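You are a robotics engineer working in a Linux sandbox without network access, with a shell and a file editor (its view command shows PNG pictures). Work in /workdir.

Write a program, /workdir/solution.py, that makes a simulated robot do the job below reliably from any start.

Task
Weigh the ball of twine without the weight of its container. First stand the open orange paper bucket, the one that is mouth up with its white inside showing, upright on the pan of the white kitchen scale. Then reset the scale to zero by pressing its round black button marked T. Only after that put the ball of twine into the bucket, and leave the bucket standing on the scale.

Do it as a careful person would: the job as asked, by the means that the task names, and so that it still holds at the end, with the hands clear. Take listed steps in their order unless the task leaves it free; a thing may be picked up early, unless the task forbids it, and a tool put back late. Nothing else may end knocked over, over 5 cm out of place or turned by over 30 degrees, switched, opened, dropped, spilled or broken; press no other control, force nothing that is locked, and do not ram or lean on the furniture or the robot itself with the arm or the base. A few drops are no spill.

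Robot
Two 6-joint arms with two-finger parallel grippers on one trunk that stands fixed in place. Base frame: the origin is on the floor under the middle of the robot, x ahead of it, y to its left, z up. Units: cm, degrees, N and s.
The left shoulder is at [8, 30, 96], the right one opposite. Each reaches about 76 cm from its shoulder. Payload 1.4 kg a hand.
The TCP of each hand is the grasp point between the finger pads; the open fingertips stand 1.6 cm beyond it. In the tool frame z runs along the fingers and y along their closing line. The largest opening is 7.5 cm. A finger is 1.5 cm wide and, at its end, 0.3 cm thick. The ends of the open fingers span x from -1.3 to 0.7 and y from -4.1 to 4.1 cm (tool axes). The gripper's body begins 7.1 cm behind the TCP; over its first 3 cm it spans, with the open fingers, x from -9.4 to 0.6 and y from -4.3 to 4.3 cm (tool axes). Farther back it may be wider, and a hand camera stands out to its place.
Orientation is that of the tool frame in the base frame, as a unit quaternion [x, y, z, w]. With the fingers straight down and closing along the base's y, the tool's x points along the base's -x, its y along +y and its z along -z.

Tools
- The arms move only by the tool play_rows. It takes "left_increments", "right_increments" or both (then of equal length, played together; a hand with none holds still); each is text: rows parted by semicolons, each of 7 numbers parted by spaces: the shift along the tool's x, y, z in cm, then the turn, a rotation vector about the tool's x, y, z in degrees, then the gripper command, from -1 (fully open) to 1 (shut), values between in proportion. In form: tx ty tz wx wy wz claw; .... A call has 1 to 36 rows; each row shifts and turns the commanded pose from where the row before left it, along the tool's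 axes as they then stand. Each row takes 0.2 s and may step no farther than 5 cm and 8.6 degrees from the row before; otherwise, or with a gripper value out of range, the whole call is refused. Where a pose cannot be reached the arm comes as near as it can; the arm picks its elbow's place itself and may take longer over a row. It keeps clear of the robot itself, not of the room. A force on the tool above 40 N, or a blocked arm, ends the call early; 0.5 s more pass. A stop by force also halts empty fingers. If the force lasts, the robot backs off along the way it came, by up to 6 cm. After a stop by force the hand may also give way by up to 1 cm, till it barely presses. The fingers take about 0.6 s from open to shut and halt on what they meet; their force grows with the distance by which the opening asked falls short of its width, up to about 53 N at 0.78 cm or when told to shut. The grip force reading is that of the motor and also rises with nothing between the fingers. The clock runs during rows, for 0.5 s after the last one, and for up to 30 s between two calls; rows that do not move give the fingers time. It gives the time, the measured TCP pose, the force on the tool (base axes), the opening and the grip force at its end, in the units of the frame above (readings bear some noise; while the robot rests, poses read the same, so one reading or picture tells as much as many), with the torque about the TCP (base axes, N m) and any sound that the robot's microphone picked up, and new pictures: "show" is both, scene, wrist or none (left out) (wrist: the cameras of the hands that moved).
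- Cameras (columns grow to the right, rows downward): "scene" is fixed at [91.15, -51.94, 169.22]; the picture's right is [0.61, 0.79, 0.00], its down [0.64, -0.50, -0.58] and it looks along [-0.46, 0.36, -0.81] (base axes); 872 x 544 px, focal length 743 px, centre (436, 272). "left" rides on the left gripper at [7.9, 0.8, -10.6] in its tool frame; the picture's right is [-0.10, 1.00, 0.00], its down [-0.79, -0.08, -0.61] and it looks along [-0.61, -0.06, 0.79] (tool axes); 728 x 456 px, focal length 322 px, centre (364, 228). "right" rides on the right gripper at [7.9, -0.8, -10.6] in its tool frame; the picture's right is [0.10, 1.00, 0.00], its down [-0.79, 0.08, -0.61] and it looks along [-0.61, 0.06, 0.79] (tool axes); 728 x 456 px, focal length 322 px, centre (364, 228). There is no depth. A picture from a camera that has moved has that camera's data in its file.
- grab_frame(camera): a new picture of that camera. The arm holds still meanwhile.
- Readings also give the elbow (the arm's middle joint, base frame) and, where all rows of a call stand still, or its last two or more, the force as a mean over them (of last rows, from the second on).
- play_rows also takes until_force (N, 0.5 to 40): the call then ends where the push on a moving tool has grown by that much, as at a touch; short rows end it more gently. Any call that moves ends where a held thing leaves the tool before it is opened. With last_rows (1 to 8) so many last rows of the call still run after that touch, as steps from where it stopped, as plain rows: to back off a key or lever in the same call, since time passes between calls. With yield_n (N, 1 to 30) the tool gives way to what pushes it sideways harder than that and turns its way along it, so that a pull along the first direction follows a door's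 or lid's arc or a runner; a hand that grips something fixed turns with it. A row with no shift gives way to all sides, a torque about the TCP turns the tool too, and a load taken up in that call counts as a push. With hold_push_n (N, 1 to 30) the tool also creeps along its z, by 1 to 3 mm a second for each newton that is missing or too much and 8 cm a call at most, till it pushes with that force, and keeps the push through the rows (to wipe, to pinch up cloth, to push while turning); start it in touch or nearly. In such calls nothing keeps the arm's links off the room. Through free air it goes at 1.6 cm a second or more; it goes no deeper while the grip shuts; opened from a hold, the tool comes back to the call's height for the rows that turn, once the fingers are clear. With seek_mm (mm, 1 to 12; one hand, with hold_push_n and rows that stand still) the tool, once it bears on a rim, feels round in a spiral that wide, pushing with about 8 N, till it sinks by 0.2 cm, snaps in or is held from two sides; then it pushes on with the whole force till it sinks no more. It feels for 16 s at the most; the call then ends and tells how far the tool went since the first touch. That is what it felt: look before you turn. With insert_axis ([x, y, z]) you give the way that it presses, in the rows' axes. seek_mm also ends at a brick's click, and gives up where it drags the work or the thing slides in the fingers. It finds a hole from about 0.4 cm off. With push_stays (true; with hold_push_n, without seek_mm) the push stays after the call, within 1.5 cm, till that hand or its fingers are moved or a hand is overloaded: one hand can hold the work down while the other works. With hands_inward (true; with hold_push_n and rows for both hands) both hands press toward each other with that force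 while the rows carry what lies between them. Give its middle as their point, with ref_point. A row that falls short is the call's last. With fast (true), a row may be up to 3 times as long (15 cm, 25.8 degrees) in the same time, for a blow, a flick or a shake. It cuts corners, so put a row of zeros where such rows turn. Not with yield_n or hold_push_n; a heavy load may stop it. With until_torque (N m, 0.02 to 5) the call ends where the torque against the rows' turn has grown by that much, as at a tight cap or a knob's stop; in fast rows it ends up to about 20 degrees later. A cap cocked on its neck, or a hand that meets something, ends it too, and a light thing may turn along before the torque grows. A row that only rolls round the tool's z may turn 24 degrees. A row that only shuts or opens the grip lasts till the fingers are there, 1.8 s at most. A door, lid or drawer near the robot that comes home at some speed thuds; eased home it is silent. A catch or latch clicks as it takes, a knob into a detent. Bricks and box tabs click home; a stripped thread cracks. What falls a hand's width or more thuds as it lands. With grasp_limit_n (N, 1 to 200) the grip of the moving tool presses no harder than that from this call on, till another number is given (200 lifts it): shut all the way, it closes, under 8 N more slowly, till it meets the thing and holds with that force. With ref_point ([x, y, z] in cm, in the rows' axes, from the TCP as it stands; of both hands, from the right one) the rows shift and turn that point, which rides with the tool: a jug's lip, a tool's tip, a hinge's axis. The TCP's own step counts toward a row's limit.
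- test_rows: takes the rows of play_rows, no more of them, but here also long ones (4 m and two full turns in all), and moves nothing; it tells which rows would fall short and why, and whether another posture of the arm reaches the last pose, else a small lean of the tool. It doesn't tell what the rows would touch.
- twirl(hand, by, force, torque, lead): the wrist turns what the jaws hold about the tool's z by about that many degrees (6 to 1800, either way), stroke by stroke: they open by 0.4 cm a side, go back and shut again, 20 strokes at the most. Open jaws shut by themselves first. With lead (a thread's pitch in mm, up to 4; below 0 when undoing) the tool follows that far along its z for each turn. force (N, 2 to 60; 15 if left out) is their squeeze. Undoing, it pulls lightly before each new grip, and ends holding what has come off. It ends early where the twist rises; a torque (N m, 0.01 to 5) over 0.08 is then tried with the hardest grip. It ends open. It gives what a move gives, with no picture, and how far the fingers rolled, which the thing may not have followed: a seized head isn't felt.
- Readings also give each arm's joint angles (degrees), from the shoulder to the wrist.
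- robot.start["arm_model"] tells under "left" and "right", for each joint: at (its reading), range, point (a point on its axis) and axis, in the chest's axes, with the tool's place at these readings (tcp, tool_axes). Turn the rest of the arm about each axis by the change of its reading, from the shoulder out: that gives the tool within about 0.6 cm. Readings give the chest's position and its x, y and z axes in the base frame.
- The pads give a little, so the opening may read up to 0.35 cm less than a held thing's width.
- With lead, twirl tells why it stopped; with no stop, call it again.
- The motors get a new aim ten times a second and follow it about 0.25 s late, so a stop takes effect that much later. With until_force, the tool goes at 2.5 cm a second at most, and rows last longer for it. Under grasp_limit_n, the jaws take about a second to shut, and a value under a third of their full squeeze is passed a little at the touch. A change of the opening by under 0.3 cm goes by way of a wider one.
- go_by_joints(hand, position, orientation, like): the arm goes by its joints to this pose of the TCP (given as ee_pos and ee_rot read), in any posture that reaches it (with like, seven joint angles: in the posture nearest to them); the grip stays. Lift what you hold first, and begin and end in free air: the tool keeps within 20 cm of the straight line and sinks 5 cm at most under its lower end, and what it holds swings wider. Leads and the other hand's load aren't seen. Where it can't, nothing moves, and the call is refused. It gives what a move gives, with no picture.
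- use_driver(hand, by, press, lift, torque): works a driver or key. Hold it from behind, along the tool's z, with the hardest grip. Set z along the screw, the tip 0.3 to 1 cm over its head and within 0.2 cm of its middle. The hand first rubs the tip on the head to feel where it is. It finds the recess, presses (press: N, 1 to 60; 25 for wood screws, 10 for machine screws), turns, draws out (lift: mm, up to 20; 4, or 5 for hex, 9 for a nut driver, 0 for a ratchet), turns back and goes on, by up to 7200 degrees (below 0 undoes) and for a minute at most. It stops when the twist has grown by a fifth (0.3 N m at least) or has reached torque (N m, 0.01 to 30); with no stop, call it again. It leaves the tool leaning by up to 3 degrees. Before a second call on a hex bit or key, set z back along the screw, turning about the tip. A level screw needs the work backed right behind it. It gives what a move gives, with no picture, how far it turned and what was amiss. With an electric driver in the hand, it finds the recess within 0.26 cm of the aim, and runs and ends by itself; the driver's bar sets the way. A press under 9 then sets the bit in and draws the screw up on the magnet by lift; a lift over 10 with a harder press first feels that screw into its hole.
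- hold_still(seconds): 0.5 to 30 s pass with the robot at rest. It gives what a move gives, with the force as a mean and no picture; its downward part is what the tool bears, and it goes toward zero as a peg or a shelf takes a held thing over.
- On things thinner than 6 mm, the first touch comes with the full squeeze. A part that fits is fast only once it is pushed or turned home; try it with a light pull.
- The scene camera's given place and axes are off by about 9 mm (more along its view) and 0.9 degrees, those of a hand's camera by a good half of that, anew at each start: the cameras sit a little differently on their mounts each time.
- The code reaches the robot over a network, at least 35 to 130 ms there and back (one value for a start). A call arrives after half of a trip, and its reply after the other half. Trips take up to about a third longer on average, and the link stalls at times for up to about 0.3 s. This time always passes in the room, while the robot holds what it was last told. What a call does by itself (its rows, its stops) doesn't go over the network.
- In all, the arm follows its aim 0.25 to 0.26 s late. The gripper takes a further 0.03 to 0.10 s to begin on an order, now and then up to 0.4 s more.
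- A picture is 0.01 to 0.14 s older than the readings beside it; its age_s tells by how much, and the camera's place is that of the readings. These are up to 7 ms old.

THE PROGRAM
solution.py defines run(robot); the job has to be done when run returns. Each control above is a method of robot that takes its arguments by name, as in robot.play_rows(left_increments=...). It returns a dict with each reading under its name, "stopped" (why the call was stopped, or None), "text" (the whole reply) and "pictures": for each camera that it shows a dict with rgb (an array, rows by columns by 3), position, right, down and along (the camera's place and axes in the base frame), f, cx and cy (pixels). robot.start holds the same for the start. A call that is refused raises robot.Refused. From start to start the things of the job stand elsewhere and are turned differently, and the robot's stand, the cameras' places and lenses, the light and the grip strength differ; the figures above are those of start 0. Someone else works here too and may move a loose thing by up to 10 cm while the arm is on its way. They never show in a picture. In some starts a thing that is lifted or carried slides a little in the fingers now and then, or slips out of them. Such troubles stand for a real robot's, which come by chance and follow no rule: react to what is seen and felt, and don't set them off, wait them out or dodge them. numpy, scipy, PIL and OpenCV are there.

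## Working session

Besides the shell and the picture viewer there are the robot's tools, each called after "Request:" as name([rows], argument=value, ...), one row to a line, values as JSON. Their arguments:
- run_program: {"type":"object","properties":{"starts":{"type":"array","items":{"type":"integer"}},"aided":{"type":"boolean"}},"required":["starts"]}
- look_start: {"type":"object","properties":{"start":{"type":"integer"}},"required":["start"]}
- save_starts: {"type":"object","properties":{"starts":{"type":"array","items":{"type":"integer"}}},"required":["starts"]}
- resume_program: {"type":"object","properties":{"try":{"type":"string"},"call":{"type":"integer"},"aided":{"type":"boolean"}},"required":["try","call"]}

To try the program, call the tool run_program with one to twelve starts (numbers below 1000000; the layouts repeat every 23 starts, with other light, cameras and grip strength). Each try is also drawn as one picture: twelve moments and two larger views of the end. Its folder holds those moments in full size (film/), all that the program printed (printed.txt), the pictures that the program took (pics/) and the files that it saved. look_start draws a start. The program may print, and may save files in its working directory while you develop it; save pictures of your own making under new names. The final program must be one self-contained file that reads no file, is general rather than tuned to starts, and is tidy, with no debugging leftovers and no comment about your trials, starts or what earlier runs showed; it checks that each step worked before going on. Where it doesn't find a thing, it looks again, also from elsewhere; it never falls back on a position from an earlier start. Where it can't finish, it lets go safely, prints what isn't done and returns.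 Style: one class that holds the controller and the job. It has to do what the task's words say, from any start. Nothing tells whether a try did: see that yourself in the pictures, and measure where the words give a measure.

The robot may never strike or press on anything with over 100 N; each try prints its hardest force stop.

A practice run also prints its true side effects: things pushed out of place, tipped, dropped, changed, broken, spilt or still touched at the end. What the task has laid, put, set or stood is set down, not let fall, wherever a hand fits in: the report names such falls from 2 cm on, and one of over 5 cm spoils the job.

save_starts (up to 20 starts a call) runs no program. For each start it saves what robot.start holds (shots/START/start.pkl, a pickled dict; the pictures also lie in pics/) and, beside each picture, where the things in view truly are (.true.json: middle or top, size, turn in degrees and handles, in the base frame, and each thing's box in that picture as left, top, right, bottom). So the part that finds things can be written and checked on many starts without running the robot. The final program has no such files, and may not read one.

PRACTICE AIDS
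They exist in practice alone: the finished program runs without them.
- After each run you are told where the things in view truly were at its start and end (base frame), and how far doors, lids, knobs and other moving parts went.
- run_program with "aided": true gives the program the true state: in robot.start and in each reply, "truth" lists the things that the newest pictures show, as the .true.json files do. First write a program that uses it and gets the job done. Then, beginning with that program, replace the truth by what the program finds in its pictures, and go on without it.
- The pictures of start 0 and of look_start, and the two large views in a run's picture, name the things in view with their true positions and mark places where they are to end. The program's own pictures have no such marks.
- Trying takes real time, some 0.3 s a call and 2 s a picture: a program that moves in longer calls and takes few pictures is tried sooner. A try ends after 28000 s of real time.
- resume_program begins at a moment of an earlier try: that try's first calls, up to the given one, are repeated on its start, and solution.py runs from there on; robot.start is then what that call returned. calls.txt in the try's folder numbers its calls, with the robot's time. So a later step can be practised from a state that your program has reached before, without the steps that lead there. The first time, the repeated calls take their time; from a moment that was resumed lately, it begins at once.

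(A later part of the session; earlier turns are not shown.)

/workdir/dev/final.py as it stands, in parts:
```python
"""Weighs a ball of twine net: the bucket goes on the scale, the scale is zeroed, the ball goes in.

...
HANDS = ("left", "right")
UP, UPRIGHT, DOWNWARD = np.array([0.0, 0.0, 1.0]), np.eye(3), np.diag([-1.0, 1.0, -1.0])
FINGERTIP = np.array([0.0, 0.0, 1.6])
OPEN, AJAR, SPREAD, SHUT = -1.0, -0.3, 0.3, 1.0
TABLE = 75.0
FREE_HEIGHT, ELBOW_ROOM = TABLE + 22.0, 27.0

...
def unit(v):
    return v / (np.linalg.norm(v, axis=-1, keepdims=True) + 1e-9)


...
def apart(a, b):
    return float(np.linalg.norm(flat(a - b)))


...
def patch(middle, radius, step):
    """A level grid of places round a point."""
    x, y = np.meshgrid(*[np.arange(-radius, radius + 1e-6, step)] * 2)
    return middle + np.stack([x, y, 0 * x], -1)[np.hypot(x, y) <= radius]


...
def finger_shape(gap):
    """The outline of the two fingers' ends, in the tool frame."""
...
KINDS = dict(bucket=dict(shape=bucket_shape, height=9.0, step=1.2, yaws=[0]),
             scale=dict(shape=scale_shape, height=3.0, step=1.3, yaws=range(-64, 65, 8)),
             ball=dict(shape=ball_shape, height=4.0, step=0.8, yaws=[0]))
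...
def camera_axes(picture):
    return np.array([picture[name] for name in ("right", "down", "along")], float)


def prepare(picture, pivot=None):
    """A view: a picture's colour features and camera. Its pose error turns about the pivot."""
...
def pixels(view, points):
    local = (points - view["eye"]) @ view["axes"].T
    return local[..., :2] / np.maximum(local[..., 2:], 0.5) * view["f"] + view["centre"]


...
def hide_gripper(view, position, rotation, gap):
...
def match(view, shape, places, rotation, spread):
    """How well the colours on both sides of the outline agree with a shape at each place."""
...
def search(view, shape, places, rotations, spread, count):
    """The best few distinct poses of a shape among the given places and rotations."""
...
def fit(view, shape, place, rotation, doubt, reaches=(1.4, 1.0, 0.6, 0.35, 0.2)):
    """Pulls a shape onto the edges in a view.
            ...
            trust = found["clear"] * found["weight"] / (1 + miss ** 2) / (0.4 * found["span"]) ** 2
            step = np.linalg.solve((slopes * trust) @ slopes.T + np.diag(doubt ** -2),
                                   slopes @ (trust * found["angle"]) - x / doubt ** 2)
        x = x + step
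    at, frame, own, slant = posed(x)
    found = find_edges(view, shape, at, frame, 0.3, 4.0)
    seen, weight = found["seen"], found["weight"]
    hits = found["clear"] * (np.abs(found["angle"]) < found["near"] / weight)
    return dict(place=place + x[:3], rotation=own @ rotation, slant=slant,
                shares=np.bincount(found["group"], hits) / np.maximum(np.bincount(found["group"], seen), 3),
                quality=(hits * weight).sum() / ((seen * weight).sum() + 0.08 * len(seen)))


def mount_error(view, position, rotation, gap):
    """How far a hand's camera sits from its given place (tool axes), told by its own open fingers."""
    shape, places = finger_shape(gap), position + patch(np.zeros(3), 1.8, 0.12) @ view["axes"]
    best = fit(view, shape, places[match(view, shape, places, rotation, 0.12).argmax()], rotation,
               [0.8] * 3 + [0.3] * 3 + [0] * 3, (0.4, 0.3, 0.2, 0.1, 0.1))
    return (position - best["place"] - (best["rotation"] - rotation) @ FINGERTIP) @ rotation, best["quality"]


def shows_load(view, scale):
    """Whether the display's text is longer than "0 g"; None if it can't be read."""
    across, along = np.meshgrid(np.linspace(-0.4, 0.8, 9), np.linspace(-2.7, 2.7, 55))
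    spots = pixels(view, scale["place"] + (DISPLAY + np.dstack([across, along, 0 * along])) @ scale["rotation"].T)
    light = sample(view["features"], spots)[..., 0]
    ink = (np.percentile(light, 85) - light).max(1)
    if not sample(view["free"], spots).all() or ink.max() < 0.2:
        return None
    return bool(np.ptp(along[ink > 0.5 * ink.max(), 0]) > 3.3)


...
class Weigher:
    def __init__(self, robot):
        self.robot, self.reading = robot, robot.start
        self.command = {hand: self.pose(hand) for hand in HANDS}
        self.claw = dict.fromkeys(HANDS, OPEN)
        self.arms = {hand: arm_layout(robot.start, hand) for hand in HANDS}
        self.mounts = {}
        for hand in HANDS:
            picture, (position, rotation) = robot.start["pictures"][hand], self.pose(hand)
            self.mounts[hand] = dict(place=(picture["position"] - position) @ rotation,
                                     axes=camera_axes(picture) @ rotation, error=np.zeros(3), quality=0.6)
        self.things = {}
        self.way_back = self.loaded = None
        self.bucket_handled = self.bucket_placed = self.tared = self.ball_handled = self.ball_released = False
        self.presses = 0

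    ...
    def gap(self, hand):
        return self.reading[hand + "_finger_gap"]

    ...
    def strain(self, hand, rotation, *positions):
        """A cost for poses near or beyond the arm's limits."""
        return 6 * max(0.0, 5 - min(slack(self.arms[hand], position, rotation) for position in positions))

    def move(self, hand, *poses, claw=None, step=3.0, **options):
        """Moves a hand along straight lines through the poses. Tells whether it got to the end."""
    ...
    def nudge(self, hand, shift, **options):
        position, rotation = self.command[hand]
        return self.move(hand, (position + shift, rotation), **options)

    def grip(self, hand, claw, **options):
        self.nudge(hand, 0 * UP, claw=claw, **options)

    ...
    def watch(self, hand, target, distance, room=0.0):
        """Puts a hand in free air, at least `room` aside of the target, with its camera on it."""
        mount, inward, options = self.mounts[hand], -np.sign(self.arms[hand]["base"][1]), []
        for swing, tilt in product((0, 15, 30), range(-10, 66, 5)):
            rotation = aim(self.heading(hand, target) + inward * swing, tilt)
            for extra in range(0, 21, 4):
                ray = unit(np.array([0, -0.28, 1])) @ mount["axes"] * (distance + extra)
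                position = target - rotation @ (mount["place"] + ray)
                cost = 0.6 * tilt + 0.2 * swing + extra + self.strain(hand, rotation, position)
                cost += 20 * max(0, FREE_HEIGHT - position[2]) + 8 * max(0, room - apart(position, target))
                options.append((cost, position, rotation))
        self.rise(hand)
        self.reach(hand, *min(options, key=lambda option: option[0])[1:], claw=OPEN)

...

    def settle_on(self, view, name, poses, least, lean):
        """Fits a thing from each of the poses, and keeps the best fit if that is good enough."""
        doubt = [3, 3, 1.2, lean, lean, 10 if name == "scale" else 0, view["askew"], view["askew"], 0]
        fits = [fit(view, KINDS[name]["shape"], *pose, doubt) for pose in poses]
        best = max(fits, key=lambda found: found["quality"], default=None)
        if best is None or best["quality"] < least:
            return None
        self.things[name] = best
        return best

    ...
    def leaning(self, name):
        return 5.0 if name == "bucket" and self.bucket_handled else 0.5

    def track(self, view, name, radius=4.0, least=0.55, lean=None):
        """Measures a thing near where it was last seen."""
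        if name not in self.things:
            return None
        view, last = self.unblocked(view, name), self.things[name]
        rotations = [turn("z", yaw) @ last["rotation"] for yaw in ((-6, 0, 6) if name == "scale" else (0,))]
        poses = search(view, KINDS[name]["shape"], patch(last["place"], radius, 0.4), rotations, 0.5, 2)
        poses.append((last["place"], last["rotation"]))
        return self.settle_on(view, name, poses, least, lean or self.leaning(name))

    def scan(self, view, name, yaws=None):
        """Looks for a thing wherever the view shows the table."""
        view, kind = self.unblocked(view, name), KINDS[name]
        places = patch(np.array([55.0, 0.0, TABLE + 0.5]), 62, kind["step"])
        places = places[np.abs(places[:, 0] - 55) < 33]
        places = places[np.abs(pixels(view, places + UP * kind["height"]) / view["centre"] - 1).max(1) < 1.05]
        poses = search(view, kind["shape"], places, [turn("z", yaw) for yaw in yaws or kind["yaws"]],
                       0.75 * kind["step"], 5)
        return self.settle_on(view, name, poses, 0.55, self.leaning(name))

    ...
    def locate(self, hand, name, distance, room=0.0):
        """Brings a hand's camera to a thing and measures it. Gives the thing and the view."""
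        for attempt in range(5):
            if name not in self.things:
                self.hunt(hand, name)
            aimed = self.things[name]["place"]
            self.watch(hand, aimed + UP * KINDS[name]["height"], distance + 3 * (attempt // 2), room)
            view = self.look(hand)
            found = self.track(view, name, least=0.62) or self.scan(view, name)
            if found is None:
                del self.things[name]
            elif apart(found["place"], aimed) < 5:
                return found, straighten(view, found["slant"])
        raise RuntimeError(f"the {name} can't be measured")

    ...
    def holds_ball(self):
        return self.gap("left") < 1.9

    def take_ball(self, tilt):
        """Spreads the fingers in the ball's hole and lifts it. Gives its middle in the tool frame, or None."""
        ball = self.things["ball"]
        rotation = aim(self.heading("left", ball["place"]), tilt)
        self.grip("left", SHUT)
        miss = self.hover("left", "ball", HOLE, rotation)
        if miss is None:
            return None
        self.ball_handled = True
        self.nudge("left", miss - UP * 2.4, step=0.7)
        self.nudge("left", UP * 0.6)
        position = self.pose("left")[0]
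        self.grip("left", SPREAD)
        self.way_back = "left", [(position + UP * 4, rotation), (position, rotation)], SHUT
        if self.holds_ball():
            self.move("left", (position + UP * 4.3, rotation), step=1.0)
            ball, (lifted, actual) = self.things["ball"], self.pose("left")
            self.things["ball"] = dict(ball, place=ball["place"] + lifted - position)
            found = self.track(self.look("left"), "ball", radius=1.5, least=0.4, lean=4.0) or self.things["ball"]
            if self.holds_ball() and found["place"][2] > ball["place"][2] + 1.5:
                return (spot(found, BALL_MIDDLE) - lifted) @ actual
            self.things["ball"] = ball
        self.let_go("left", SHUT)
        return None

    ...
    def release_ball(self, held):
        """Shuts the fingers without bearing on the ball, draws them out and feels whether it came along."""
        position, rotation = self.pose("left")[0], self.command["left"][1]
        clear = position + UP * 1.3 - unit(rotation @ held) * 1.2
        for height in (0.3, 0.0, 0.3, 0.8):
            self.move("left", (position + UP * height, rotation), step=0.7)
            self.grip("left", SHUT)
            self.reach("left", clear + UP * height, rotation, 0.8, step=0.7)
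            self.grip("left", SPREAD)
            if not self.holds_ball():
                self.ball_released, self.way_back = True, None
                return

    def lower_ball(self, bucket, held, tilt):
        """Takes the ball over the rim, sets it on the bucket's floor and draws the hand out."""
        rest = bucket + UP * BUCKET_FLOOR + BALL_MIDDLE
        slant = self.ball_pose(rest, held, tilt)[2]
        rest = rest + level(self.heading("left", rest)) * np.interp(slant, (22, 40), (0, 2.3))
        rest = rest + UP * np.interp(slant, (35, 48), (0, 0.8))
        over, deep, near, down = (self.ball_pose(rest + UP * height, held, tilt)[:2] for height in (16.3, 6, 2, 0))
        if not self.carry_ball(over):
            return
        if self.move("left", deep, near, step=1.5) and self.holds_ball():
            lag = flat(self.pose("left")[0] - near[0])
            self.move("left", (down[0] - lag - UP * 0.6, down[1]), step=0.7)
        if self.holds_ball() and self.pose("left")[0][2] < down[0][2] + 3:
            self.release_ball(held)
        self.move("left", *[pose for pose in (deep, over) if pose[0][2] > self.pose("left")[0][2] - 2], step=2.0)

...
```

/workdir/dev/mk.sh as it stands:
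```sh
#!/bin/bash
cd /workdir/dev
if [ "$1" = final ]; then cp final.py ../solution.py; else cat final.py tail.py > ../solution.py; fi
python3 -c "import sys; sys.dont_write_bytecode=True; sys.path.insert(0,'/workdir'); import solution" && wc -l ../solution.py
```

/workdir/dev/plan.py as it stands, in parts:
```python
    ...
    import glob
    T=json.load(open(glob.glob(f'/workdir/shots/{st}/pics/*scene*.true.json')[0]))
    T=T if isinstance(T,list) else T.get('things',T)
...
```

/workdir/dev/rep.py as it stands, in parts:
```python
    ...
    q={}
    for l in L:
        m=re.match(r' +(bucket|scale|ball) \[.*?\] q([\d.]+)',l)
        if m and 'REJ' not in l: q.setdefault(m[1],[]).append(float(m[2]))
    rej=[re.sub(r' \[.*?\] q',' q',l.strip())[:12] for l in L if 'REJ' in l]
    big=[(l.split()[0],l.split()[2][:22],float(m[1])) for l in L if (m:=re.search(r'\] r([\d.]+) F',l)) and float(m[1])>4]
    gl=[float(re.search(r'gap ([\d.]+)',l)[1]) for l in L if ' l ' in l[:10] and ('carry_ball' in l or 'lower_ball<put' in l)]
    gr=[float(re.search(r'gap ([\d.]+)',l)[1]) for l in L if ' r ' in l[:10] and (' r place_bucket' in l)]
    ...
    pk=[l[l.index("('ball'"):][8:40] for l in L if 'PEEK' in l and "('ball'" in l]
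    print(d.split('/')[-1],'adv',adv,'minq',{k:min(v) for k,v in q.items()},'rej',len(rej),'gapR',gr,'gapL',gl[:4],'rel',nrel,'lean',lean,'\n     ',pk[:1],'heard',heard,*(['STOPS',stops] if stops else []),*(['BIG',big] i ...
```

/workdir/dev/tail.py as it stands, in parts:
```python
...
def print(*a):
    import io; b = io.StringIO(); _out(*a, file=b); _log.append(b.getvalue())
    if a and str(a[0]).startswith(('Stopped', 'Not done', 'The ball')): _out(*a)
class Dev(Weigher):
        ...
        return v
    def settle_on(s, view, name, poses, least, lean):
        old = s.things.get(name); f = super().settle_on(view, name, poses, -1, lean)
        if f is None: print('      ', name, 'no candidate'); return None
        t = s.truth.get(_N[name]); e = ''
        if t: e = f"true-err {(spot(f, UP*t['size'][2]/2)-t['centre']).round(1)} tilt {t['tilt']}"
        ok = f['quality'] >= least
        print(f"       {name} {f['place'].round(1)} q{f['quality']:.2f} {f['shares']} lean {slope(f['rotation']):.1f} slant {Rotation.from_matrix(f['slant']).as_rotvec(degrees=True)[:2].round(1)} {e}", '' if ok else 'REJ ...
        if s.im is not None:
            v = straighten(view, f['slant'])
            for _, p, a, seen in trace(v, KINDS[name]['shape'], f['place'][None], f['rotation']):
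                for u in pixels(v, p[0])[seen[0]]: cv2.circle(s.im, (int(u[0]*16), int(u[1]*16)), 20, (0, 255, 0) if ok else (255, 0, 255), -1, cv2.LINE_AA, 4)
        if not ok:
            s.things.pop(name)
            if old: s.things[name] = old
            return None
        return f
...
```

View /workdir/dev/c.jpg

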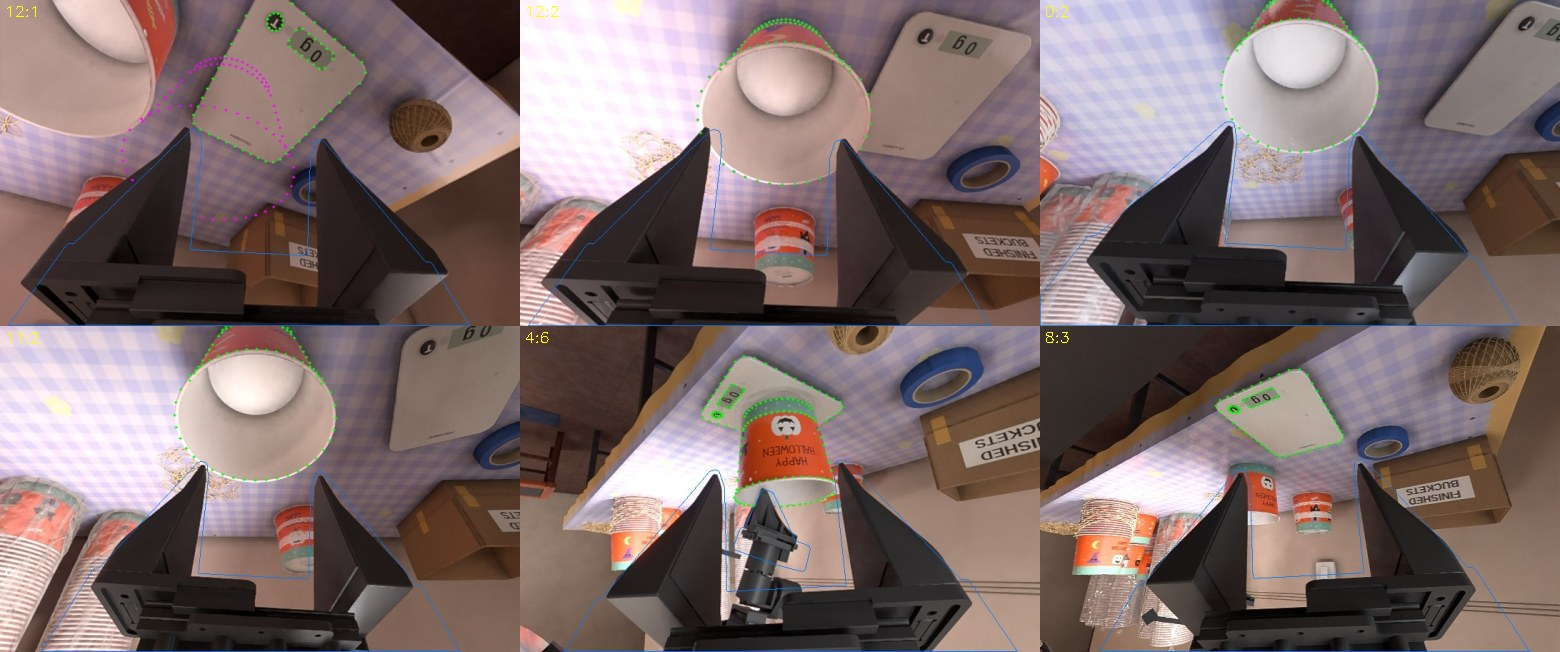

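```bash
cd /workdir/dev; python3 - <<'EOF'
s=open('final.py').read()
old=s[s.index("    shape, places = finger_shape(gap), position + patch"):s.index("    best = fit(view, shape, places[match(")]
new='''    grid = np.vstack([patch(UP * along, 1.8, 0.15) for along in np.arange(-2, 2.1, 0.5)])
    shape, places = finger_shape(gap), position + grid @ view["axes"]
'''
s=s.replace(old,new).replace("places, rotation, 0.12).argmax()]","places, rotation, 0.15).argmax()]")
open('final.py','w').write(s)
EOF
cat > t5.py <<'EOF'
import sys,pickle,json,glob,time,numpy as np,cv2
sys.dont_write_bytecode=True
import final, final_v1
from final import *
np.set_printoptions(precision=2,suppress=True)
def load(f):
    j=json.load(open(f[:-4]+'.json')); j['rgb']=cv2.imread(f)[...,::-1].copy(); return j
print(json.load(open('/workdir/runs/011_start12/pics/000_right.json')).keys())
bad=0
for st in range(40):
    try: S=pickle.load(open(f'/workdir/shots/{st}/start.pkl','rb'))
    except: continue
    o=[]
    for h in HANDS:
        p=np.array(S[h+'_ee_pos']); R=Rotation.from_quat(S[h+'_ee_rot']).as_matrix()
        v=prepare(S['pictures'][h],p); t=time.time()
        a=mount_error(v,p,R,S[h+'_finger_gap']); t=time.time()-t; b=final_v1.mount_error(v,p,R,S[h+'_finger_gap'])
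        if a[1]<0.7 or b[1]<0.7 or np.linalg.norm(a[0]-b[0])>0.15: o.append(f"{h} new {a[0]} {a[1]:.2f} old {b[0]} {b[1]:.2f} t{t:.2f}")
    if o: print(st,*o)
EOF
python3 t5.py
```

```text
dict_keys(['position', 'right', 'down', 'along', 'f', 'cx', 'cy', 'age_s'])
5 left new [-0.07 -0.04 -0.27] 0.64 old [-0.07 -0.04 -0.27] 0.64 t0.13
9 right new [-0.04  0.32  1.72] 0.45 old [ 0.44  0.28 -0.18] 0.39 t0.14
12 left new [ 1.22  0.05 -1.22] 0.66 old [ 0.16 -0.51  0.44] 0.59 t0.13 right new [-0.93  0.21  0.91] 0.79 old [-0.46  0.45  0.08] 0.45 t0.13
13 left new [-0.15 -0.4   0.65] 0.65 old [-0.15 -0.4   0.64] 0.65 t0.20
17 left new [ 0.66  0.15 -1.72] 0.71 old [0.54 0.51 0.29] 0.50 t0.21 right new [-0.22 -0.14  0.4 ] 0.48 old [-0.2  -0.13  0.35] 0.47 t0.21
28 left new [-0.92  0.17  0.45] 0.62 old [-0.91  0.18  0.44] 0.62 t0.13
29 left new [-0.25  0.06  0.91] 0.90 old [ 0.6  -0.31 -0.48] 0.60 t0.21
32 left new [ 0.07 -0.14 -1.04] 0.62 old [ 0.15  0.14 -0.11] 0.44 t0.21 right new [-0.04 -0.17  0.48] 0.38 old [0.91 0.58 0.59] 0.19 t0.21
35 left new [-0.49 -0.2   0.43] 0.67 old [ 0.07  0.15 -0.55] 0.64 t0.15
36 left new [ 0.41 -0.35 -0.89] 0.62 old [-0.24 -0.7   0.21] 0.64 t0.13
37 right new [-0.6  -0.58  1.7 ] 0.79 old [ 0.4  -1.35  0.08] 0.47 t0.15
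```

```bash
cd /workdir/dev; python3 - <<'EOF'
s=open('final.py').read()
a=s.index("    grid = np.vstack([patch(UP * along"); b=s.index("def shows_load")
s=s[:a]+'''    shape, results = finger_shape(gap), []
    for along in np.arange(-1.8, 2, 0.6):
        places = position + patch(UP * along, 1.8, 0.12) @ view["axes"]
        found = fit(view, shape, places[match(view, shape, places, rotation, 0.12).argmax()], rotation,
                    [0.8] * 3 + [0.3] * 3 + [0] * 3, (0.4, 0.3, 0.2, 0.1, 0.1))
        error = (position - found["place"] - (found["rotation"] - rotation) @ FINGERTIP) @ rotation
        results.append((error, found["quality"] - 0.01 * error @ error))
    return max(results, key=lambda result: result[1])


'''+s[b:]
open('final.py','w').write(s)
EOF
python3 t5.py; cat > t6.py <<'EOF'
# mount error over all open-finger pictures of runs
import sys,json,glob,re,numpy as np,cv2
sys.dont_write_bytecode=True
from final import *
import final_v1
np.set_printoptions(precision=2,suppress=True)
NOM=dict(left=np.array([7.9,.8,-10.6]),right=np.array([7.9,-.8,-10.6]))
def load(f):
    j=json.load(open(f[:-4]+'.json')); j['rgb']=cv2.imread(f)[...,::-1].copy(); return j
import pickle
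for d in sys.argv[1:]:
    st=int(d.split('start')[1]); S=pickle.load(open(f'/workdir/shots/{st}/start.pkl','rb'))
    class R_: start=S
    w=Weigher(R_)
    looks=[l for l in open(d+'/dev.txt') if 'look v' in l]
    fs=[f for f in sorted(glob.glob(d+'/pics/*.png')) if '/000_' not in f]
    for h in HANDS:
        o=[]
        for l,f in zip(looks,fs):
            if h in l and '[' in l:
                pic=load(f); m=w.mounts[h]; R=camera_axes(pic).T@m['axes']; p=pic['position']-R@m['place']
                e,q=mount_error(prepare(pic,p),p,R,7.5); o.append((e,q))
        E=np.array([e for e,q in o]); print(st,h,'med',np.median(E,0),'dev',np.linalg.norm(E-np.median(E,0),axis=1),'q',np.array([q for e,q in o]))
EOF
python3 t6.py ../runs/011_start12 ../runs/011_start9 ../runs/010_start17 ../runs/010_start5
```

```text
dict_keys(['position', 'right', 'down', 'along', 'f', 'cx', 'cy', 'age_s'])
5 left new [-0.07 -0.04 -0.27] 0.64 old [-0.07 -0.04 -0.27] 0.64 t0.35
9 left new [-0.11  0.02 -1.01] 0.70 old [-0.11  0.02 -1.01] 0.71 t0.58 right new [0.14 0.3  1.01] 0.44 old [ 0.44  0.28 -0.18] 0.39 t0.58
12 left new [ 1.21  0.05 -1.21] 0.63 old [ 0.16 -0.51  0.44] 0.59 t0.45 right new [-0.93  0.21  0.9 ] 0.79 old [-0.46  0.45  0.08] 0.45 t0.39
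13 left new [-0.15 -0.4   0.64] 0.64 old [-0.15 -0.4   0.64] 0.65 t0.37
17 left new [ 0.66  0.15 -1.7 ] 0.67 old [0.54 0.51 0.29] 0.50 t0.49 right new [-0.22 -0.14  0.39] 0.47 old [-0.2  -0.13  0.35] 0.47 t0.55
28 left new [-0.91  0.18  0.44] 0.61 old [-0.91  0.18  0.44] 0.62 t0.48
29 left new [-0.25  0.06  0.91] 0.90 old [ 0.6  -0.31 -0.48] 0.60 t0.57
32 left new [ 0.09 -0.13 -1.06] 0.61 old [ 0.15  0.14 -0.11] 0.44 t0.41 right new [-0.04 -0.17  0.47] 0.37 old [0.91 0.58 0.59] 0.19 t0.51
35 left new [-0.5  -0.21  0.45] 0.67 old [ 0.07  0.15 -0.55] 0.64 t0.47
36 left new [-0.24 -0.7   0.22] 0.64 old [-0.24 -0.7   0.21] 0.64 t0.44
37 right new [-0.6  -0.58  1.7 ] 0.76 old [ 0.4  -1.35  0.08] 0.47 t0.40
12 left med [ 0.59 -0.28 -0.22] dev [0.   0.01 0.01 0.   0.01] q [0.84 0.86 0.88 0.92 0.78]
12 right med [-0.86  0.21  0.8 ] dev [0.08 0.09 0.09 0.01 0.01 0.02 0.01 0.  ] q [0.84 0.91 0.91 0.91 0.79 0.77 0.7  0.91]
9 left med [-0.8  -0.41  0.31] dev [0.   0.01 0.   0.01 0.01 0.01 0.01] q [0.89 0.9  0.9  0.9  0.92 0.79 0.92]
9 right med [ 0.47  0.29 -0.2 ] dev [0.01 0.02 0.02 0.01 0.04 0.14 0.03 0.02] q [0.92 0.92 0.92 0.92 0.9  0.91 0.82 0.92]
17 left med [-0.12 -0.31 -0.43] dev [0.02 0.   0.02 0.01 0.  ] q [0.87 0.91 0.9  0.92 0.92]
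17 right med [-0.17 -0.14  0.32] dev [0.01 0.01 0.03 0.01 0.02 0.01 0.02 0.01] q [0.92 0.92 0.92 0.92 0.89 0.9  0.92 0.92]
5 left med [-0.35 -0.18  0.14] dev [0.01 0.01 0.   0.   0.   0.02 1.04] q [0.88 0.89 0.87 0.88 0.88 0.92 0.72]
5 right med [-0.78 -0.62  0.15] dev [0.08 0.09 0.02 0.01 0.02 0.01 0.06 0.01] q [0.91 0.91 0.92 0.92 0.9  0.9  0.82 0.92]
```

```bash
cd /workdir/dev; sed -i 's/error=np.zeros(3), quality=0.6)/error=np.zeros(3), quality=0.68)/' final.py; cat > t7.py <<'EOF'
import sys,json,glob,re,numpy as np,cv2
sys.dont_write_bytecode=True
from final import *
np.set_printoptions(precision=2,suppress=True,linewidth=200)
def load(f):
    j=json.load(open(f[:-4]+'.json')); j['rgb']=cv2.imread(f)[...,::-1].copy(); return j
d='../runs/010_start7'
fs=[f for f in sorted(glob.glob(d+'/pics/*.png')) if '/000_' not in f]
F=prepare(load(fs[21]))['soft']
k=728/520
for n,(x,y) in dict(ballL=(715,400),ballR=(812,400),ballT=(770,335),cloth=(695,385),border=(830,345),wall=(860,400),box=(760,480),tape=(600,395)).items():
    u,v=int((x-520)*k),int((y-326)*k); print(n,F[v-4:v+5,u-4:u+5].mean((0,1)))
F=prepare(load(fs[19]))['soft']
for n,(x,y) in dict(ball=(1295,95),cloth=(1255,95),border=(1325,60),wall=(1350,110),floor=(1352,30)).items():
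    u,v=int((x-1040)*k),int(y*k); print(n,F[v-3:v+4,u-3:u+4].mean((0,1)))
EOF
python3 t7.py
```

```text
ballL [4.22 0.29 0.3 ]
ballR [4.63 0.23 0.29]
ballT [4.17 0.29 0.29]
cloth [ 4.69  0.11 -0.13]
border [4.63 0.3  0.42]
wall [4.36 0.25 0.13]
box [4.15 0.34 0.27]
tape [ 3.85 -0.33 -0.55]
ball [4.54 0.25 0.3 ]
cloth [ 4.75  0.14 -0.09]
border [4.81 0.28 0.41]
wall [4.3  0.25 0.12]
floor [ 3.34  0.3  -0.11]
```

```bash
cd /workdir/dev; cat > t8.py <<'EOF'
import sys,json,glob,re,pickle,numpy as np,cv2
sys.dont_write_bytecode=True
from final import *
np.set_printoptions(precision=2,suppress=True,linewidth=200)
def load(f):
    j=json.load(open(f[:-4]+'.json')); j['rgb']=cv2.imread(f)[...,::-1].copy(); return j
res=[]
for d in sys.argv[1:]:
    st=int(d.split('start')[1]); S=pickle.load(open(f'/workdir/shots/{st}/start.pkl','rb'))
    T={t['name']:t for t in json.load(open(glob.glob(f'/workdir/shots/{st}/pics/*scene*.true.json')[0]))}
    if 'ball of twine' not in T: continue
    true=np.array(T['ball of twine']['centre'])
    class R_: start=S
    w=Weigher(R_)
    looks=[l for l in open(d+'/dev.txt') if 'look v' in l]
    fs=[f for f in sorted(glob.glob(d+'/pics/*.png')) if '/000_' not in f]
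    for l,f in zip(looks,fs):
        if '[' not in l: continue
        h=l.split()[2]; pic=load(f); m=w.mounts[h]; R=camera_axes(pic).T@m['axes']; p=pic['position']-R@m['place']
        v=prepare(pic,p); v['eye']=v['eye']+R@np.array(re.search(r'\[(.*)\]',l)[1].split(),float); v=hide_gripper(v,p,R,7.5)
        kind=KINDS['ball']; places = patch(np.array([55.0, 0.0, TABLE + 0.5]), 62, kind["step"])
        places = places[np.abs(places[:, 0] - 55) < 33]
        places = places[np.abs(pixels(v, places + UP * kind["height"]) / v["centre"] - 1).max(1) < 1.05]
        for pose in search(v,ball_shape,places,[UPRIGHT],0.6,5):
            g=fit(v,ball_shape,*pose,[3,3,1.2,.5,.5,0,3,3,0])
            res.append((apart(g['place'],true)<5,g['quality'],*g['shares'],st,l.split()[1],g['place'].round()))
F=sorted([r for r in res if not r[0]],key=lambda r:-r[1])[:10]
for r in F: print(np.array(r[1:4]),*r[4:])
print('by outline'); 
for r in sorted([r for r in res if not r[0]],key=lambda r:-r[2])[:8]: print(np.array(r[1:4]),*r[4:])
EOF
time python3 t8.py ../runs/011_start{0,4,6,8,9,10,12} ../runs/010_start{5,17}
```

```text
Traceback (most recent call last):
  File "/workdir/dev/t8.py", line 10, in <module>
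    T={t['name']:t for t in json.load(open(glob.glob(f'/workdir/shots/{st}/pics/*scene*.true.json')[0]))}
       ~^^^^^^^^
TypeError: string indices must be integers, not 'str'

real	0m0.703s
user	0m0.823s
sys	0m0.088s
```

```bash
cd /workdir/dev; sed -i "s/\[0\]))}/[0]))['things']}/" t8.py; time python3 t8.py ../runs/011_start{0,4,6,8,9,10,12} ../runs/010_start{5,17}
```

```text
[0.7 1.  0. ] 9 v03 [ 56. -44.  76.]
[0.7  0.63 1.  ] 4 v21 [51. -6. 77.]
[0.69 0.98 0.  ] 9 v03 [ 55. -41.  76.]
[0.69 0.91 0.  ] 4 v03 [ 54. -47.  75.]
[0.64 0.86 0.  ] 0 v02 [ 88. -24.  76.]
[0.63 0.52 1.  ] 12 v20 [ 56. -10.  77.]
[0.62 0.89 0.  ] 17 v03 [ 59. -44.  76.]
[0.62 0.82 0.  ] 4 v03 [ 50. -39.  76.]
[0.62 0.5  1.  ] 17 v20 [ 57. -12.  77.]
[0.61 0.66 0.69] 0 v18 [71.  9. 75.]
by outline
[0.7 1.  0. ] 9 v03 [ 56. -44.  76.]
[0.69 0.98 0.  ] 9 v03 [ 55. -41.  76.]
[0.69 0.91 0.  ] 4 v03 [ 54. -47.  75.]
[0.62 0.89 0.  ] 17 v03 [ 59. -44.  76.]
[0.64 0.86 0.  ] 0 v02 [ 88. -24.  76.]
[0.55 0.86 0.  ] 4 v06 [ 84. -11.  76.]
[0.58 0.85 0.  ] 4 v14 [ 50. -16.  76.]
[0.62 0.82 0.  ] 4 v03 [ 50. -39.  76.]
real	1m5.951s
user	0m58.073s
sys	0m6.076s
```

```bash
cd /workdir/dev; python3 - <<'EOF'
s=open('final.py').read()
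def rep(a,b):
    global s
    assert s.count(a)==1,(s.count(a),a); s=s.replace(a,b)
rep('''    return dict(place=place + x[:3], rotation=own @ rotation, slant=slant,
''','''    return dict(place=place + x[:3], rotation=own @ rotation, slant=slant, shown=seen.mean(),
''')
rep('''    def settle_on(self, view, name, poses, least, lean):
        """Fits a thing from each of the poses, and keeps the best fit if that is good enough."""''','''    def settle_on(self, view, name, poses, least, lean, shown):
        """Fits a thing from each of the poses, and keeps the best fit if enough of it shows and agrees."""''')
rep('''        best = max(fits, key=lambda found: found["quality"], default=None)''','''        best = max((found for found in fits if found["shown"] > shown), key=lambda found: found["quality"], default=None)''')
rep("return self.settle_on(view, name, poses, least, lean or self.leaning(name))","return self.settle_on(view, name, poses, least, lean or self.leaning(name), 0.3)")
rep("return self.settle_on(view, name, poses, 0.55, self.leaning(name))","return self.settle_on(view, name, poses, 0.53, self.leaning(name), 0.5)")
rep("product((0, 15, 30), range(-10, 66, 5))","product((0, 15, 30, 45), range(-10, 66, 5))")
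rep('''                cost = 0.6 * tilt + 0.2 * swing + extra + self.strain(hand, rotation, position)
                cost += 20 * max(0, FREE_HEIGHT - position[2]) + 8 * max(0, room - apart(position, target))
''','''                cost = 0.6 * abs(tilt - 10) + 0.2 * swing + extra + self.strain(hand, rotation, position)
                cost += 20 * max(0, FREE_HEIGHT - position[2]) + 20 * max(0, TRUNK_ROOM - position[0])
                cost += 8 * max(0, room - apart(position, target))
''')
rep("FREE_HEIGHT, ELBOW_ROOM = TABLE + 22.0, 27.0","FREE_HEIGHT, ELBOW_ROOM, TRUNK_ROOM = TABLE + 22.0, 27.0, 25.0")
rep('''        self.nudge("left", miss - UP * 2.4, step=0.7)
        self.nudge("left", UP * 0.6)
        position = self.pose("left")[0]
        self.grip("left", SPREAD)
''','''        self.nudge("left", miss - UP * 1.5, step=0.5)
        self.grip("left", SPREAD)
        if self.gap("left") > 1.0:
            self.grip("left", SHUT)
            self.nudge("left", -UP * 0.7, step=0.4)
            self.grip("left", SPREAD)
        position = self.pose("left")[0]
''')
a=s.index('        clear = position + UP * 1.3'); b=s.index("    def lower_ball(")
s=s[:a]+'''        for attempt in range(5):
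            self.move("left", (position + UP * 0.3, rotation), step=0.7)
            self.grip("left", SHUT)
            self.nudge("left", UP * (1.0 + 0.4 * attempt) - unit(rotation @ held) * 1.3, step=0.5)
            self.grip("left", SPREAD)
            if not self.holds_ball():
                self.ball_released, self.way_back = True, None
                return

'''+s[b:]
open('final.py','w').write(s)
s=open('tail.py').read()
rep("def settle_on(s, view, name, poses, least, lean):","def settle_on(s, view, name, poses, least, lean, shown):")
rep("super().settle_on(view, name, poses, -1, lean)","super().settle_on(view, name, poses, -1, lean, shown)")
rep("q{f['quality']:.2f} {f['shares']}","q{f['quality']:.2f} sh{f['shown']:.2f} {f['shares']}")
open('tail.py','w').write(s)
s=open('rep.py').read()
rep("    print(d.split","    sh={}\n    for l in L:\n        m=re.match(r' +(bucket|scale|ball) \\[.*?\\] q[\\d.]+ sh([\\d.]+)',l)\n        if m and 'REJ' not in l: sh[m[1]]=min(sh.get(m[1],1),float(m[2]))\n    g0=[float(re.search(r'gap ([\\d.]+)',l)[1]) for l in L if 'grip<take_ball' in l]\n    print(d.split")
rep("{k:min(v) for k,v in q.items()}","[(k[:2],min(v),sh.get(k)) for k,v in q.items()]")
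rep("'gapL',gl[:4]","'gapL',[g for g in g0 if g>.03],gl[:4]")
open('rep.py','w').write(s)
EOF
./mk.sh
```

```text
952 ../solution.py
```

Request:
run_program(starts=[13,15,16,18,19,20,22,31], aided=true)

```text
start 13: the program ran to its end; ended at 113 s after 70 calls; force stops 0; side effects: none; picture: runs/012_start13/film.png
truly, at the start (base frame, cm): blank bucket middle [55.2, -31.8, 82.2], turned -4.0 degrees; kitchen scale middle [48.2, -2.4, 75.9], turned -105.0 degrees; kitchen scale tare button middle [38.4, -5.4, 76.9], slid to -0.0 (shut 0.0, open 0.2); ball of twine middle [48.7, 16.5, 78.6], turned 99.0 degrees; masking tape middle [65.5, 18.0, 76.2], turned -90.0 degrees; twine handle middle [44.7, -92.2, 83.9]; twine handle middle [45.8, -91.9, 85.5]; twine handle middle [43.9, -92.9, 82.4]; twine handle middle [45.5, -92.1, 81.4]; twine handle middle [46.8, -91.9, 84.6]; twine handle middle [47.6, -91.8, 83.1]; twine handle middle [46.6, -91.8, 79.3]; twine handle middle [44.8, -92.5, 77.5]; twine handle middle [45.6, -92.0, 76.2]; twine handle middle [48.4, -92.0, 80.8]; twine length middle [66.5, -54.3, 75.3]
truly, at the end (base frame, cm): blank bucket middle [50.1, -3.2, 84.0], turned 20.0 degrees; kitchen scale middle [48.2, -2.4, 75.9], turned -105.0 degrees; kitchen scale tare button middle [38.4, -5.4, 76.9], slid to -0.0 (shut 0.0, open 0.2); ball of twine middle [46.9, -4.9, 81.3], turned 72.0 degrees; masking tape middle [65.5, 18.0, 76.2], turned -90.0 degrees; twine length middle [67.9, -46.8, 75.1]; twine length middle [68.0, -48.6, 75.4]
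truly, parts that move: kitchen scale tare button slides from 0 (shut) to 2 (open) mm: -0 at the start, -0 to 2 on the way, -0 at the end
The ball is in the bucket on the zeroed scale.

start 15: the program ran to its end; ended at 132 s after 73 calls; force stops 0; side effects: none; picture: runs/012_start15/film.png
truly, at the start (base frame, cm): blank bucket middle [51.4, -24.3, 82.2], turned 177.0 degrees; kitchen scale middle [46.3, 0.0, 75.9], turned -90.0 degrees; kitchen scale tare button middle [37.7, -5.5, 76.9], slid to -0.0 (shut 0.0, open 0.2); ball of twine middle [37.9, 21.7, 78.6], turned 154.0 degrees; masking tape middle [61.8, 17.0, 76.2], turned -90.0 degrees
truly, at the end (base frame, cm): blank bucket middle [48.3, 0.2, 84.0], turned -175.0 degrees; kitchen scale middle [46.3, 0.0, 75.9], turned -90.0 degrees; kitchen scale tare button middle [37.7, -5.5, 76.9], slid to -0.0 (shut 0.0, open 0.2); ball of twine middle [47.7, 0.5, 81.3], turned 131.0 degrees; masking tape middle [61.8, 17.0, 76.2], turned -90.0 degrees; twine length middle [67.9, -41.8, 75.1]; twine length middle [68.0, -43.6, 75.4]; twine length middle [66.5, -49.3, 75.3]; twine length middle [67.1, -49.4, 75.6]; twine length middle [67.2, -48.8, 75.1]; twine length middle [69.7, -45.5, 75.4]; twine length middle [70.4, -43.5, 75.2]
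truly, parts that move: kitchen scale tare button slides from 0 (shut) to 2 (open) mm: -0 at the start, -0 to 2 on the way, -0 at the end
The ball is in the bucket on the zeroed scale.

start 16: the program ran to its end; ended at 123 s after 80 calls; force stops 0; side effects: none; picture: runs/012_start16/film.png
truly, at the start (base frame, cm): blank bucket middle [55.7, -23.9, 82.2], turned -157.0 degrees; kitchen scale middle [50.7, 0.0, 75.9], turned -90.0 degrees; kitchen scale tare button middle [42.1, -5.5, 76.9], slid to -0.0 (shut 0.0, open 0.2); ball of twine middle [48.9, 27.5, 78.6], turned -22.0 degrees; masking tape middle [66.2, 17.0, 76.2], turned -90.0 degrees; twine length middle [77.9, -41.8, 75.1]; twine length middle [78.0, -43.6, 75.4]; twine length middle [76.5, -49.3, 75.3]; twine length middle [77.2, -48.8, 75.1]; twine length middle [77.1, -49.4, 75.6]; twine length middle [79.7, -45.5, 75.4]; twine length middle [80.4, -43.5, 75.2]
truly, at the end (base frame, cm): blank bucket middle [53.0, 0.0, 84.0], turned -164.0 degrees; kitchen scale middle [50.7, 0.0, 75.9], turned -90.0 degrees; kitchen scale tare button middle [42.1, -5.5, 76.9], slid to -0.0 (shut 0.0, open 0.2); ball of twine middle [52.8, 0.1, 81.3], turned -52.0 degrees; masking tape middle [66.2, 17.0, 76.2], turned -90.0 degrees
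truly, parts that move: kitchen scale tare button slides from 0 (shut) to 2 (open) mm: -0 at the start, -0 to 2 on the way, -0 at the end
The ball is in the bucket on the zeroed scale.

start 18: the program ran to its end; ended at 112 s after 72 calls; force stops 0; side effects: none; picture: runs/012_start18/film.png
truly, at the start (base frame, cm): blank bucket middle [61.1, -19.9, 82.2], turned 95.0 degrees; kitchen scale middle [55.0, 3.9, 75.9], turned -90.0 degrees; kitchen scale tare button middle [46.4, -1.6, 76.9], slid to -0.0 (shut 0.0, open 0.2); ball of twine middle [42.0, 23.6, 78.6], turned 75.0 degrees; masking tape middle [70.5, 20.9, 76.2], turned -90.0 degrees
truly, at the end (base frame, cm): blank bucket middle [56.7, 4.1, 84.0], turned 87.0 degrees; kitchen scale middle [55.0, 3.9, 75.9], turned -90.0 degrees; kitchen scale tare button middle [46.4, -1.6, 76.9], slid to -0.0 (shut 0.0, open 0.2); ball of twine middle [57.0, 3.5, 81.3], turned 57.0 degrees
truly, parts that move: kitchen scale tare button slides from 0 (shut) to 2 (open) mm: -0 at the start, -0 to 2 on the way, -0 at the end
The ball is in the bucket on the zeroed scale.

start 19: the program ran to its end; ended at 110 s after 67 calls; force stops 0; side effects: none; picture: runs/012_start19/film.png
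truly, at the start (base frame, cm): blank bucket middle [54.7, -22.0, 82.2], turned -175.0 degrees; kitchen scale middle [44.1, 5.0, 75.9], turned -90.0 degrees; kitchen scale tare button middle [35.5, -0.5, 76.9], slid to -0.0 (shut 0.0, open 0.2); ball of twine middle [42.3, 37.8, 78.6], turned 133.0 degrees; masking tape middle [59.6, 22.0, 76.2], turned -90.0 degrees; twine length middle [72.9, -36.8, 75.1]; twine length middle [73.0, -38.6, 75.4]; twine length middle [71.5, -44.3, 75.3]; twine length middle [72.1, -44.4, 75.6]; twine length middle [72.2, -43.8, 75.1]; twine length middle [74.7, -40.5, 75.4]; twine length middle [75.4, -38.5, 75.2]; twine length middle [76.7, -39.0, 75.2]; twine length middle [73.9, -47.1, 75.2]; twine length middle [76.5, -41.9, 75.6]; twine length middle [78.8, -39.8, 75.3]
truly, at the end (base frame, cm): blank bucket middle [45.9, 5.0, 84.0], turned -163.0 degrees; kitchen scale middle [44.1, 5.0, 75.9], turned -90.0 degrees; kitchen scale tare button middle [35.5, -0.5, 76.9], slid to -0.0 (shut 0.0, open 0.2); ball of twine middle [45.2, 4.9, 81.3], turned 94.0 degrees; masking tape middle [59.6, 22.0, 76.2], turned -90.0 degrees
truly, parts that move: kitchen scale tare button slides from 0 (shut) to 2 (open) mm: -0 at the start, -0 to 2 on the way, -0 at the end
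The ball is in the bucket on the zeroed scale.

start 20: the program ran to its end; ended at 180 s after 102 calls; force stops 0; side effects: none; picture: runs/012_start20/film.png
truly, at the start (base frame, cm): blank bucket middle [67.3, -17.8, 82.2], turned -157.0 degrees; kitchen scale middle [55.1, 7.2, 75.9], turned -97.0 degrees; kitchen scale tare button middle [45.9, 2.8, 76.9], slid to -0.0 (shut 0.0, open 0.2); ball of twine middle [47.8, 35.1, 78.6], turned -156.0 degrees; masking tape middle [75.5, 22.9, 76.2], turned -90.0 degrees; twine length middle [77.9, -41.8, 75.1]; twine length middle [78.0, -43.6, 75.4]; twine length middle [76.5, -49.3, 75.3]; twine length middle [77.2, -48.8, 75.1]; twine length middle [77.1, -49.4, 75.6]; twine length middle [79.7, -45.5, 75.4]; twine length middle [80.4, -43.5, 75.2]
truly, at the end (base frame, cm): blank bucket middle [57.4, 8.0, 84.0], turned -166.0 degrees; kitchen scale middle [55.1, 7.2, 75.9], turned -97.0 degrees; ball of twine middle [57.4, 8.3, 81.3], turned 173.0 degrees
truly, parts that move: kitchen scale tare button slides from 0 (shut) to 2 (open) mm: -0 at the start, -0 to 2 on the way, -0 at the end
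The ball is in the bucket on the zeroed scale.

start 22: the program ran to its end; ended at 111 s after 70 calls; force stops 0; side effects: ball of twine was let fall 2 cm into its place; picture: runs/012_start22/film.png
truly, at the start (base frame, cm): blank bucket middle [47.2, -20.1, 82.2], turned -38.0 degrees; kitchen scale middle [51.8, 5.0, 75.9], turned -90.0 degrees; kitchen scale tare button middle [43.2, -0.5, 76.9], slid to -0.0 (shut 0.0, open 0.2); ball of twine middle [41.9, 25.4, 78.6], turned -44.0 degrees; masking tape middle [67.3, 22.0, 76.2], turned -90.0 degrees
truly, at the end (base frame, cm): blank bucket middle [53.9, 5.5, 84.0], turned -77.0 degrees; kitchen scale middle [51.8, 5.0, 75.9], turned -90.0 degrees; kitchen scale tare button middle [43.2, -0.5, 76.9], slid to -0.0 (shut 0.0, open 0.2); ball of twine middle [53.6, 6.6, 81.3], turned -64.0 degrees; masking tape middle [67.3, 22.0, 76.2], turned -90.0 degrees
truly, parts that move: kitchen scale tare button slides from 0 (shut) to 2 (open) mm: -0 at the start, -0 to 2 on the way, -0 at the end
The ball is in the bucket on the zeroed scale.

start 31: the program ran to its end; ended at 110 s after 67 calls; force stops 0; side effects: none; picture: runs/012_start31/film.png
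truly, at the start (base frame, cm): blank bucket middle [56.0, -15.9, 82.2], turned 97.0 degrees; kitchen scale middle [40.2, 8.6, 75.9], turned -96.0 degrees; kitchen scale tare button middle [31.1, 4.0, 76.9], slid to -0.0 (shut 0.0, open 0.2); ball of twine middle [42.7, 38.7, 78.6], turned 44.0 degrees; masking tape middle [59.2, 22.0, 76.2], turned -90.0 degrees; twine length middle [67.9, -36.8, 75.1]; twine length middle [68.0, -38.6, 75.4]; twine length middle [66.5, -44.3, 75.3]; twine length middle [67.1, -44.4, 75.6]; twine length middle [67.2, -43.8, 75.1]; twine length middle [69.7, -40.5, 75.4]; twine length middle [70.4, -38.5, 75.2]; twine length middle [71.7, -39.0, 75.2]; twine length middle [71.5, -41.9, 75.6]; twine length middle [73.8, -39.8, 75.3]; twine length middle [75.0, -37.9, 75.4]
truly, at the end (base frame, cm): blank bucket middle [42.3, 8.4, 84.0], turned 118.0 degrees; kitchen scale middle [40.2, 8.6, 75.9], turned -96.0 degrees; kitchen scale tare button middle [31.1, 4.0, 76.9], slid to -0.0 (shut 0.0, open 0.2); ball of twine middle [42.0, 8.5, 81.3], turned 2.0 degrees; masking tape middle [59.2, 22.0, 76.2], turned -90.0 degrees; twine length middle [66.5, -44.3, 75.3]; twine length middle [67.9, -36.8, 75.1]; twine length middle [67.1, -44.4, 75.6]; twine length middle [68.0, -38.6, 75.4]; twine length middle [67.2, -43.8, 75.1]; twine length middle [69.7, -40.5, 75.4]; twine length middle [70.4, -38.5, 75.2]; twine length middle [68.9, -47.1, 75.2]
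truly, parts that move: kitchen scale tare button slides from 0 (shut) to 2 (open) mm: -0 at the start, -0 to 2 on the way, -0 at the end
The ball is in the bucket on the zeroed scale.
```

```bash
cd /workdir/dev; python3 rep.py 12
```

```text
012_start13 adv 4 minq [('bu', 0.55, 0.66), ('sc', 0.75, 0.51), ('ba', 0.88, 0.56)] rej 1 gapR [0.27] gapL [0.22] [0.29, 0.25, 0.3, 0.3] rel 1 lean [] 
      [' [47.0, -4.7, 81.3], 1)'] heard ["56.1 'click')"]
012_start15 adv 4 minq [('bu', 0.64, 0.78), ('ba', 0.87, 0.54), ('sc', 0.76, 0.53)] rej 3 gapR [0.29] gapL [0.19] [0.22, 0.23, 0.24, 0.27] rel 1 lean [] 
      [' [48.0, 0.4, 81.3], 2)'] heard ["72.8 'click')"]
012_start16 adv 5 minq [('bu', 0.63, 0.68), ('sc', 0.73, 0.57), ('ba', 0.88, 0.56)] rej 4 gapR [0.31] gapL [0.38] [0.39, 0.44, 0.44, 0.45] rel 1 lean [] 
      [' [53.0, 0.0, 81.3], 1)'] heard ["66.8 'click')"]
012_start18 adv 4 minq [('sc', 0.77, 0.56), ('ba', 0.88, 0.56), ('bu', 0.65, 0.59)] rej 1 gapR [0.36, 0.36] gapL [0.32] [0.34, 0.37, 0.39, 0.4] rel 1 lean [] 
      [' [57.2, 3.6, 81.3], 2)'] heard ["55.5 'click')"]
012_start19 adv 4 minq [('bu', 0.6, 0.71), ('sc', 0.64, 0.49), ('ba', 0.67, 0.6)] rej 1 gapR [0.3] gapL [0.65] [0.66, 0.66, 0.69, 0.7] rel 1 lean [] 
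      [' [45.2, 5.0, 81.3], 1)'] heard ["52.5 'click')"]
012_start20 adv 5 minq [('bu', 0.75, 0.56), ('sc', 0.74, 0.54), ('ba', 0.55, 0.56)] rej 2 gapR [0.31, 0.31] gapL [0.05] [0.09, 0.1, 0.08, 0.08] rel 5 lean ['6', '6'] 
      [' [57.6, 8.0, 81.3], 2)'] heard ["79.2 'click')"]
012_start22 adv 4 minq [('bu', 0.56, 0.69), ('sc', 0.81, 0.57), ('ba', 0.85, 0.6)] rej 1 gapR [0.29, 0.29] gapL [] [0.04, 0.06, 0.08, 0.09] rel 1 lean [] 
      [' [53.8, 6.0, 81.3], 2)'] heard ["55.0 'click')"]
012_start31 adv 4 minq [('bu', 0.66, 0.78), ('sc', 0.73, 0.6), ('ba', 0.65, 0.69)] rej 1 gapR [0.28] gapL [0.04] [0.1, 0.11, 0.15, 0.15] rel 1 lean [] 
      [' [42.1, 8.5, 81.3], 1)'] heard ["52.1 'click')"]
```

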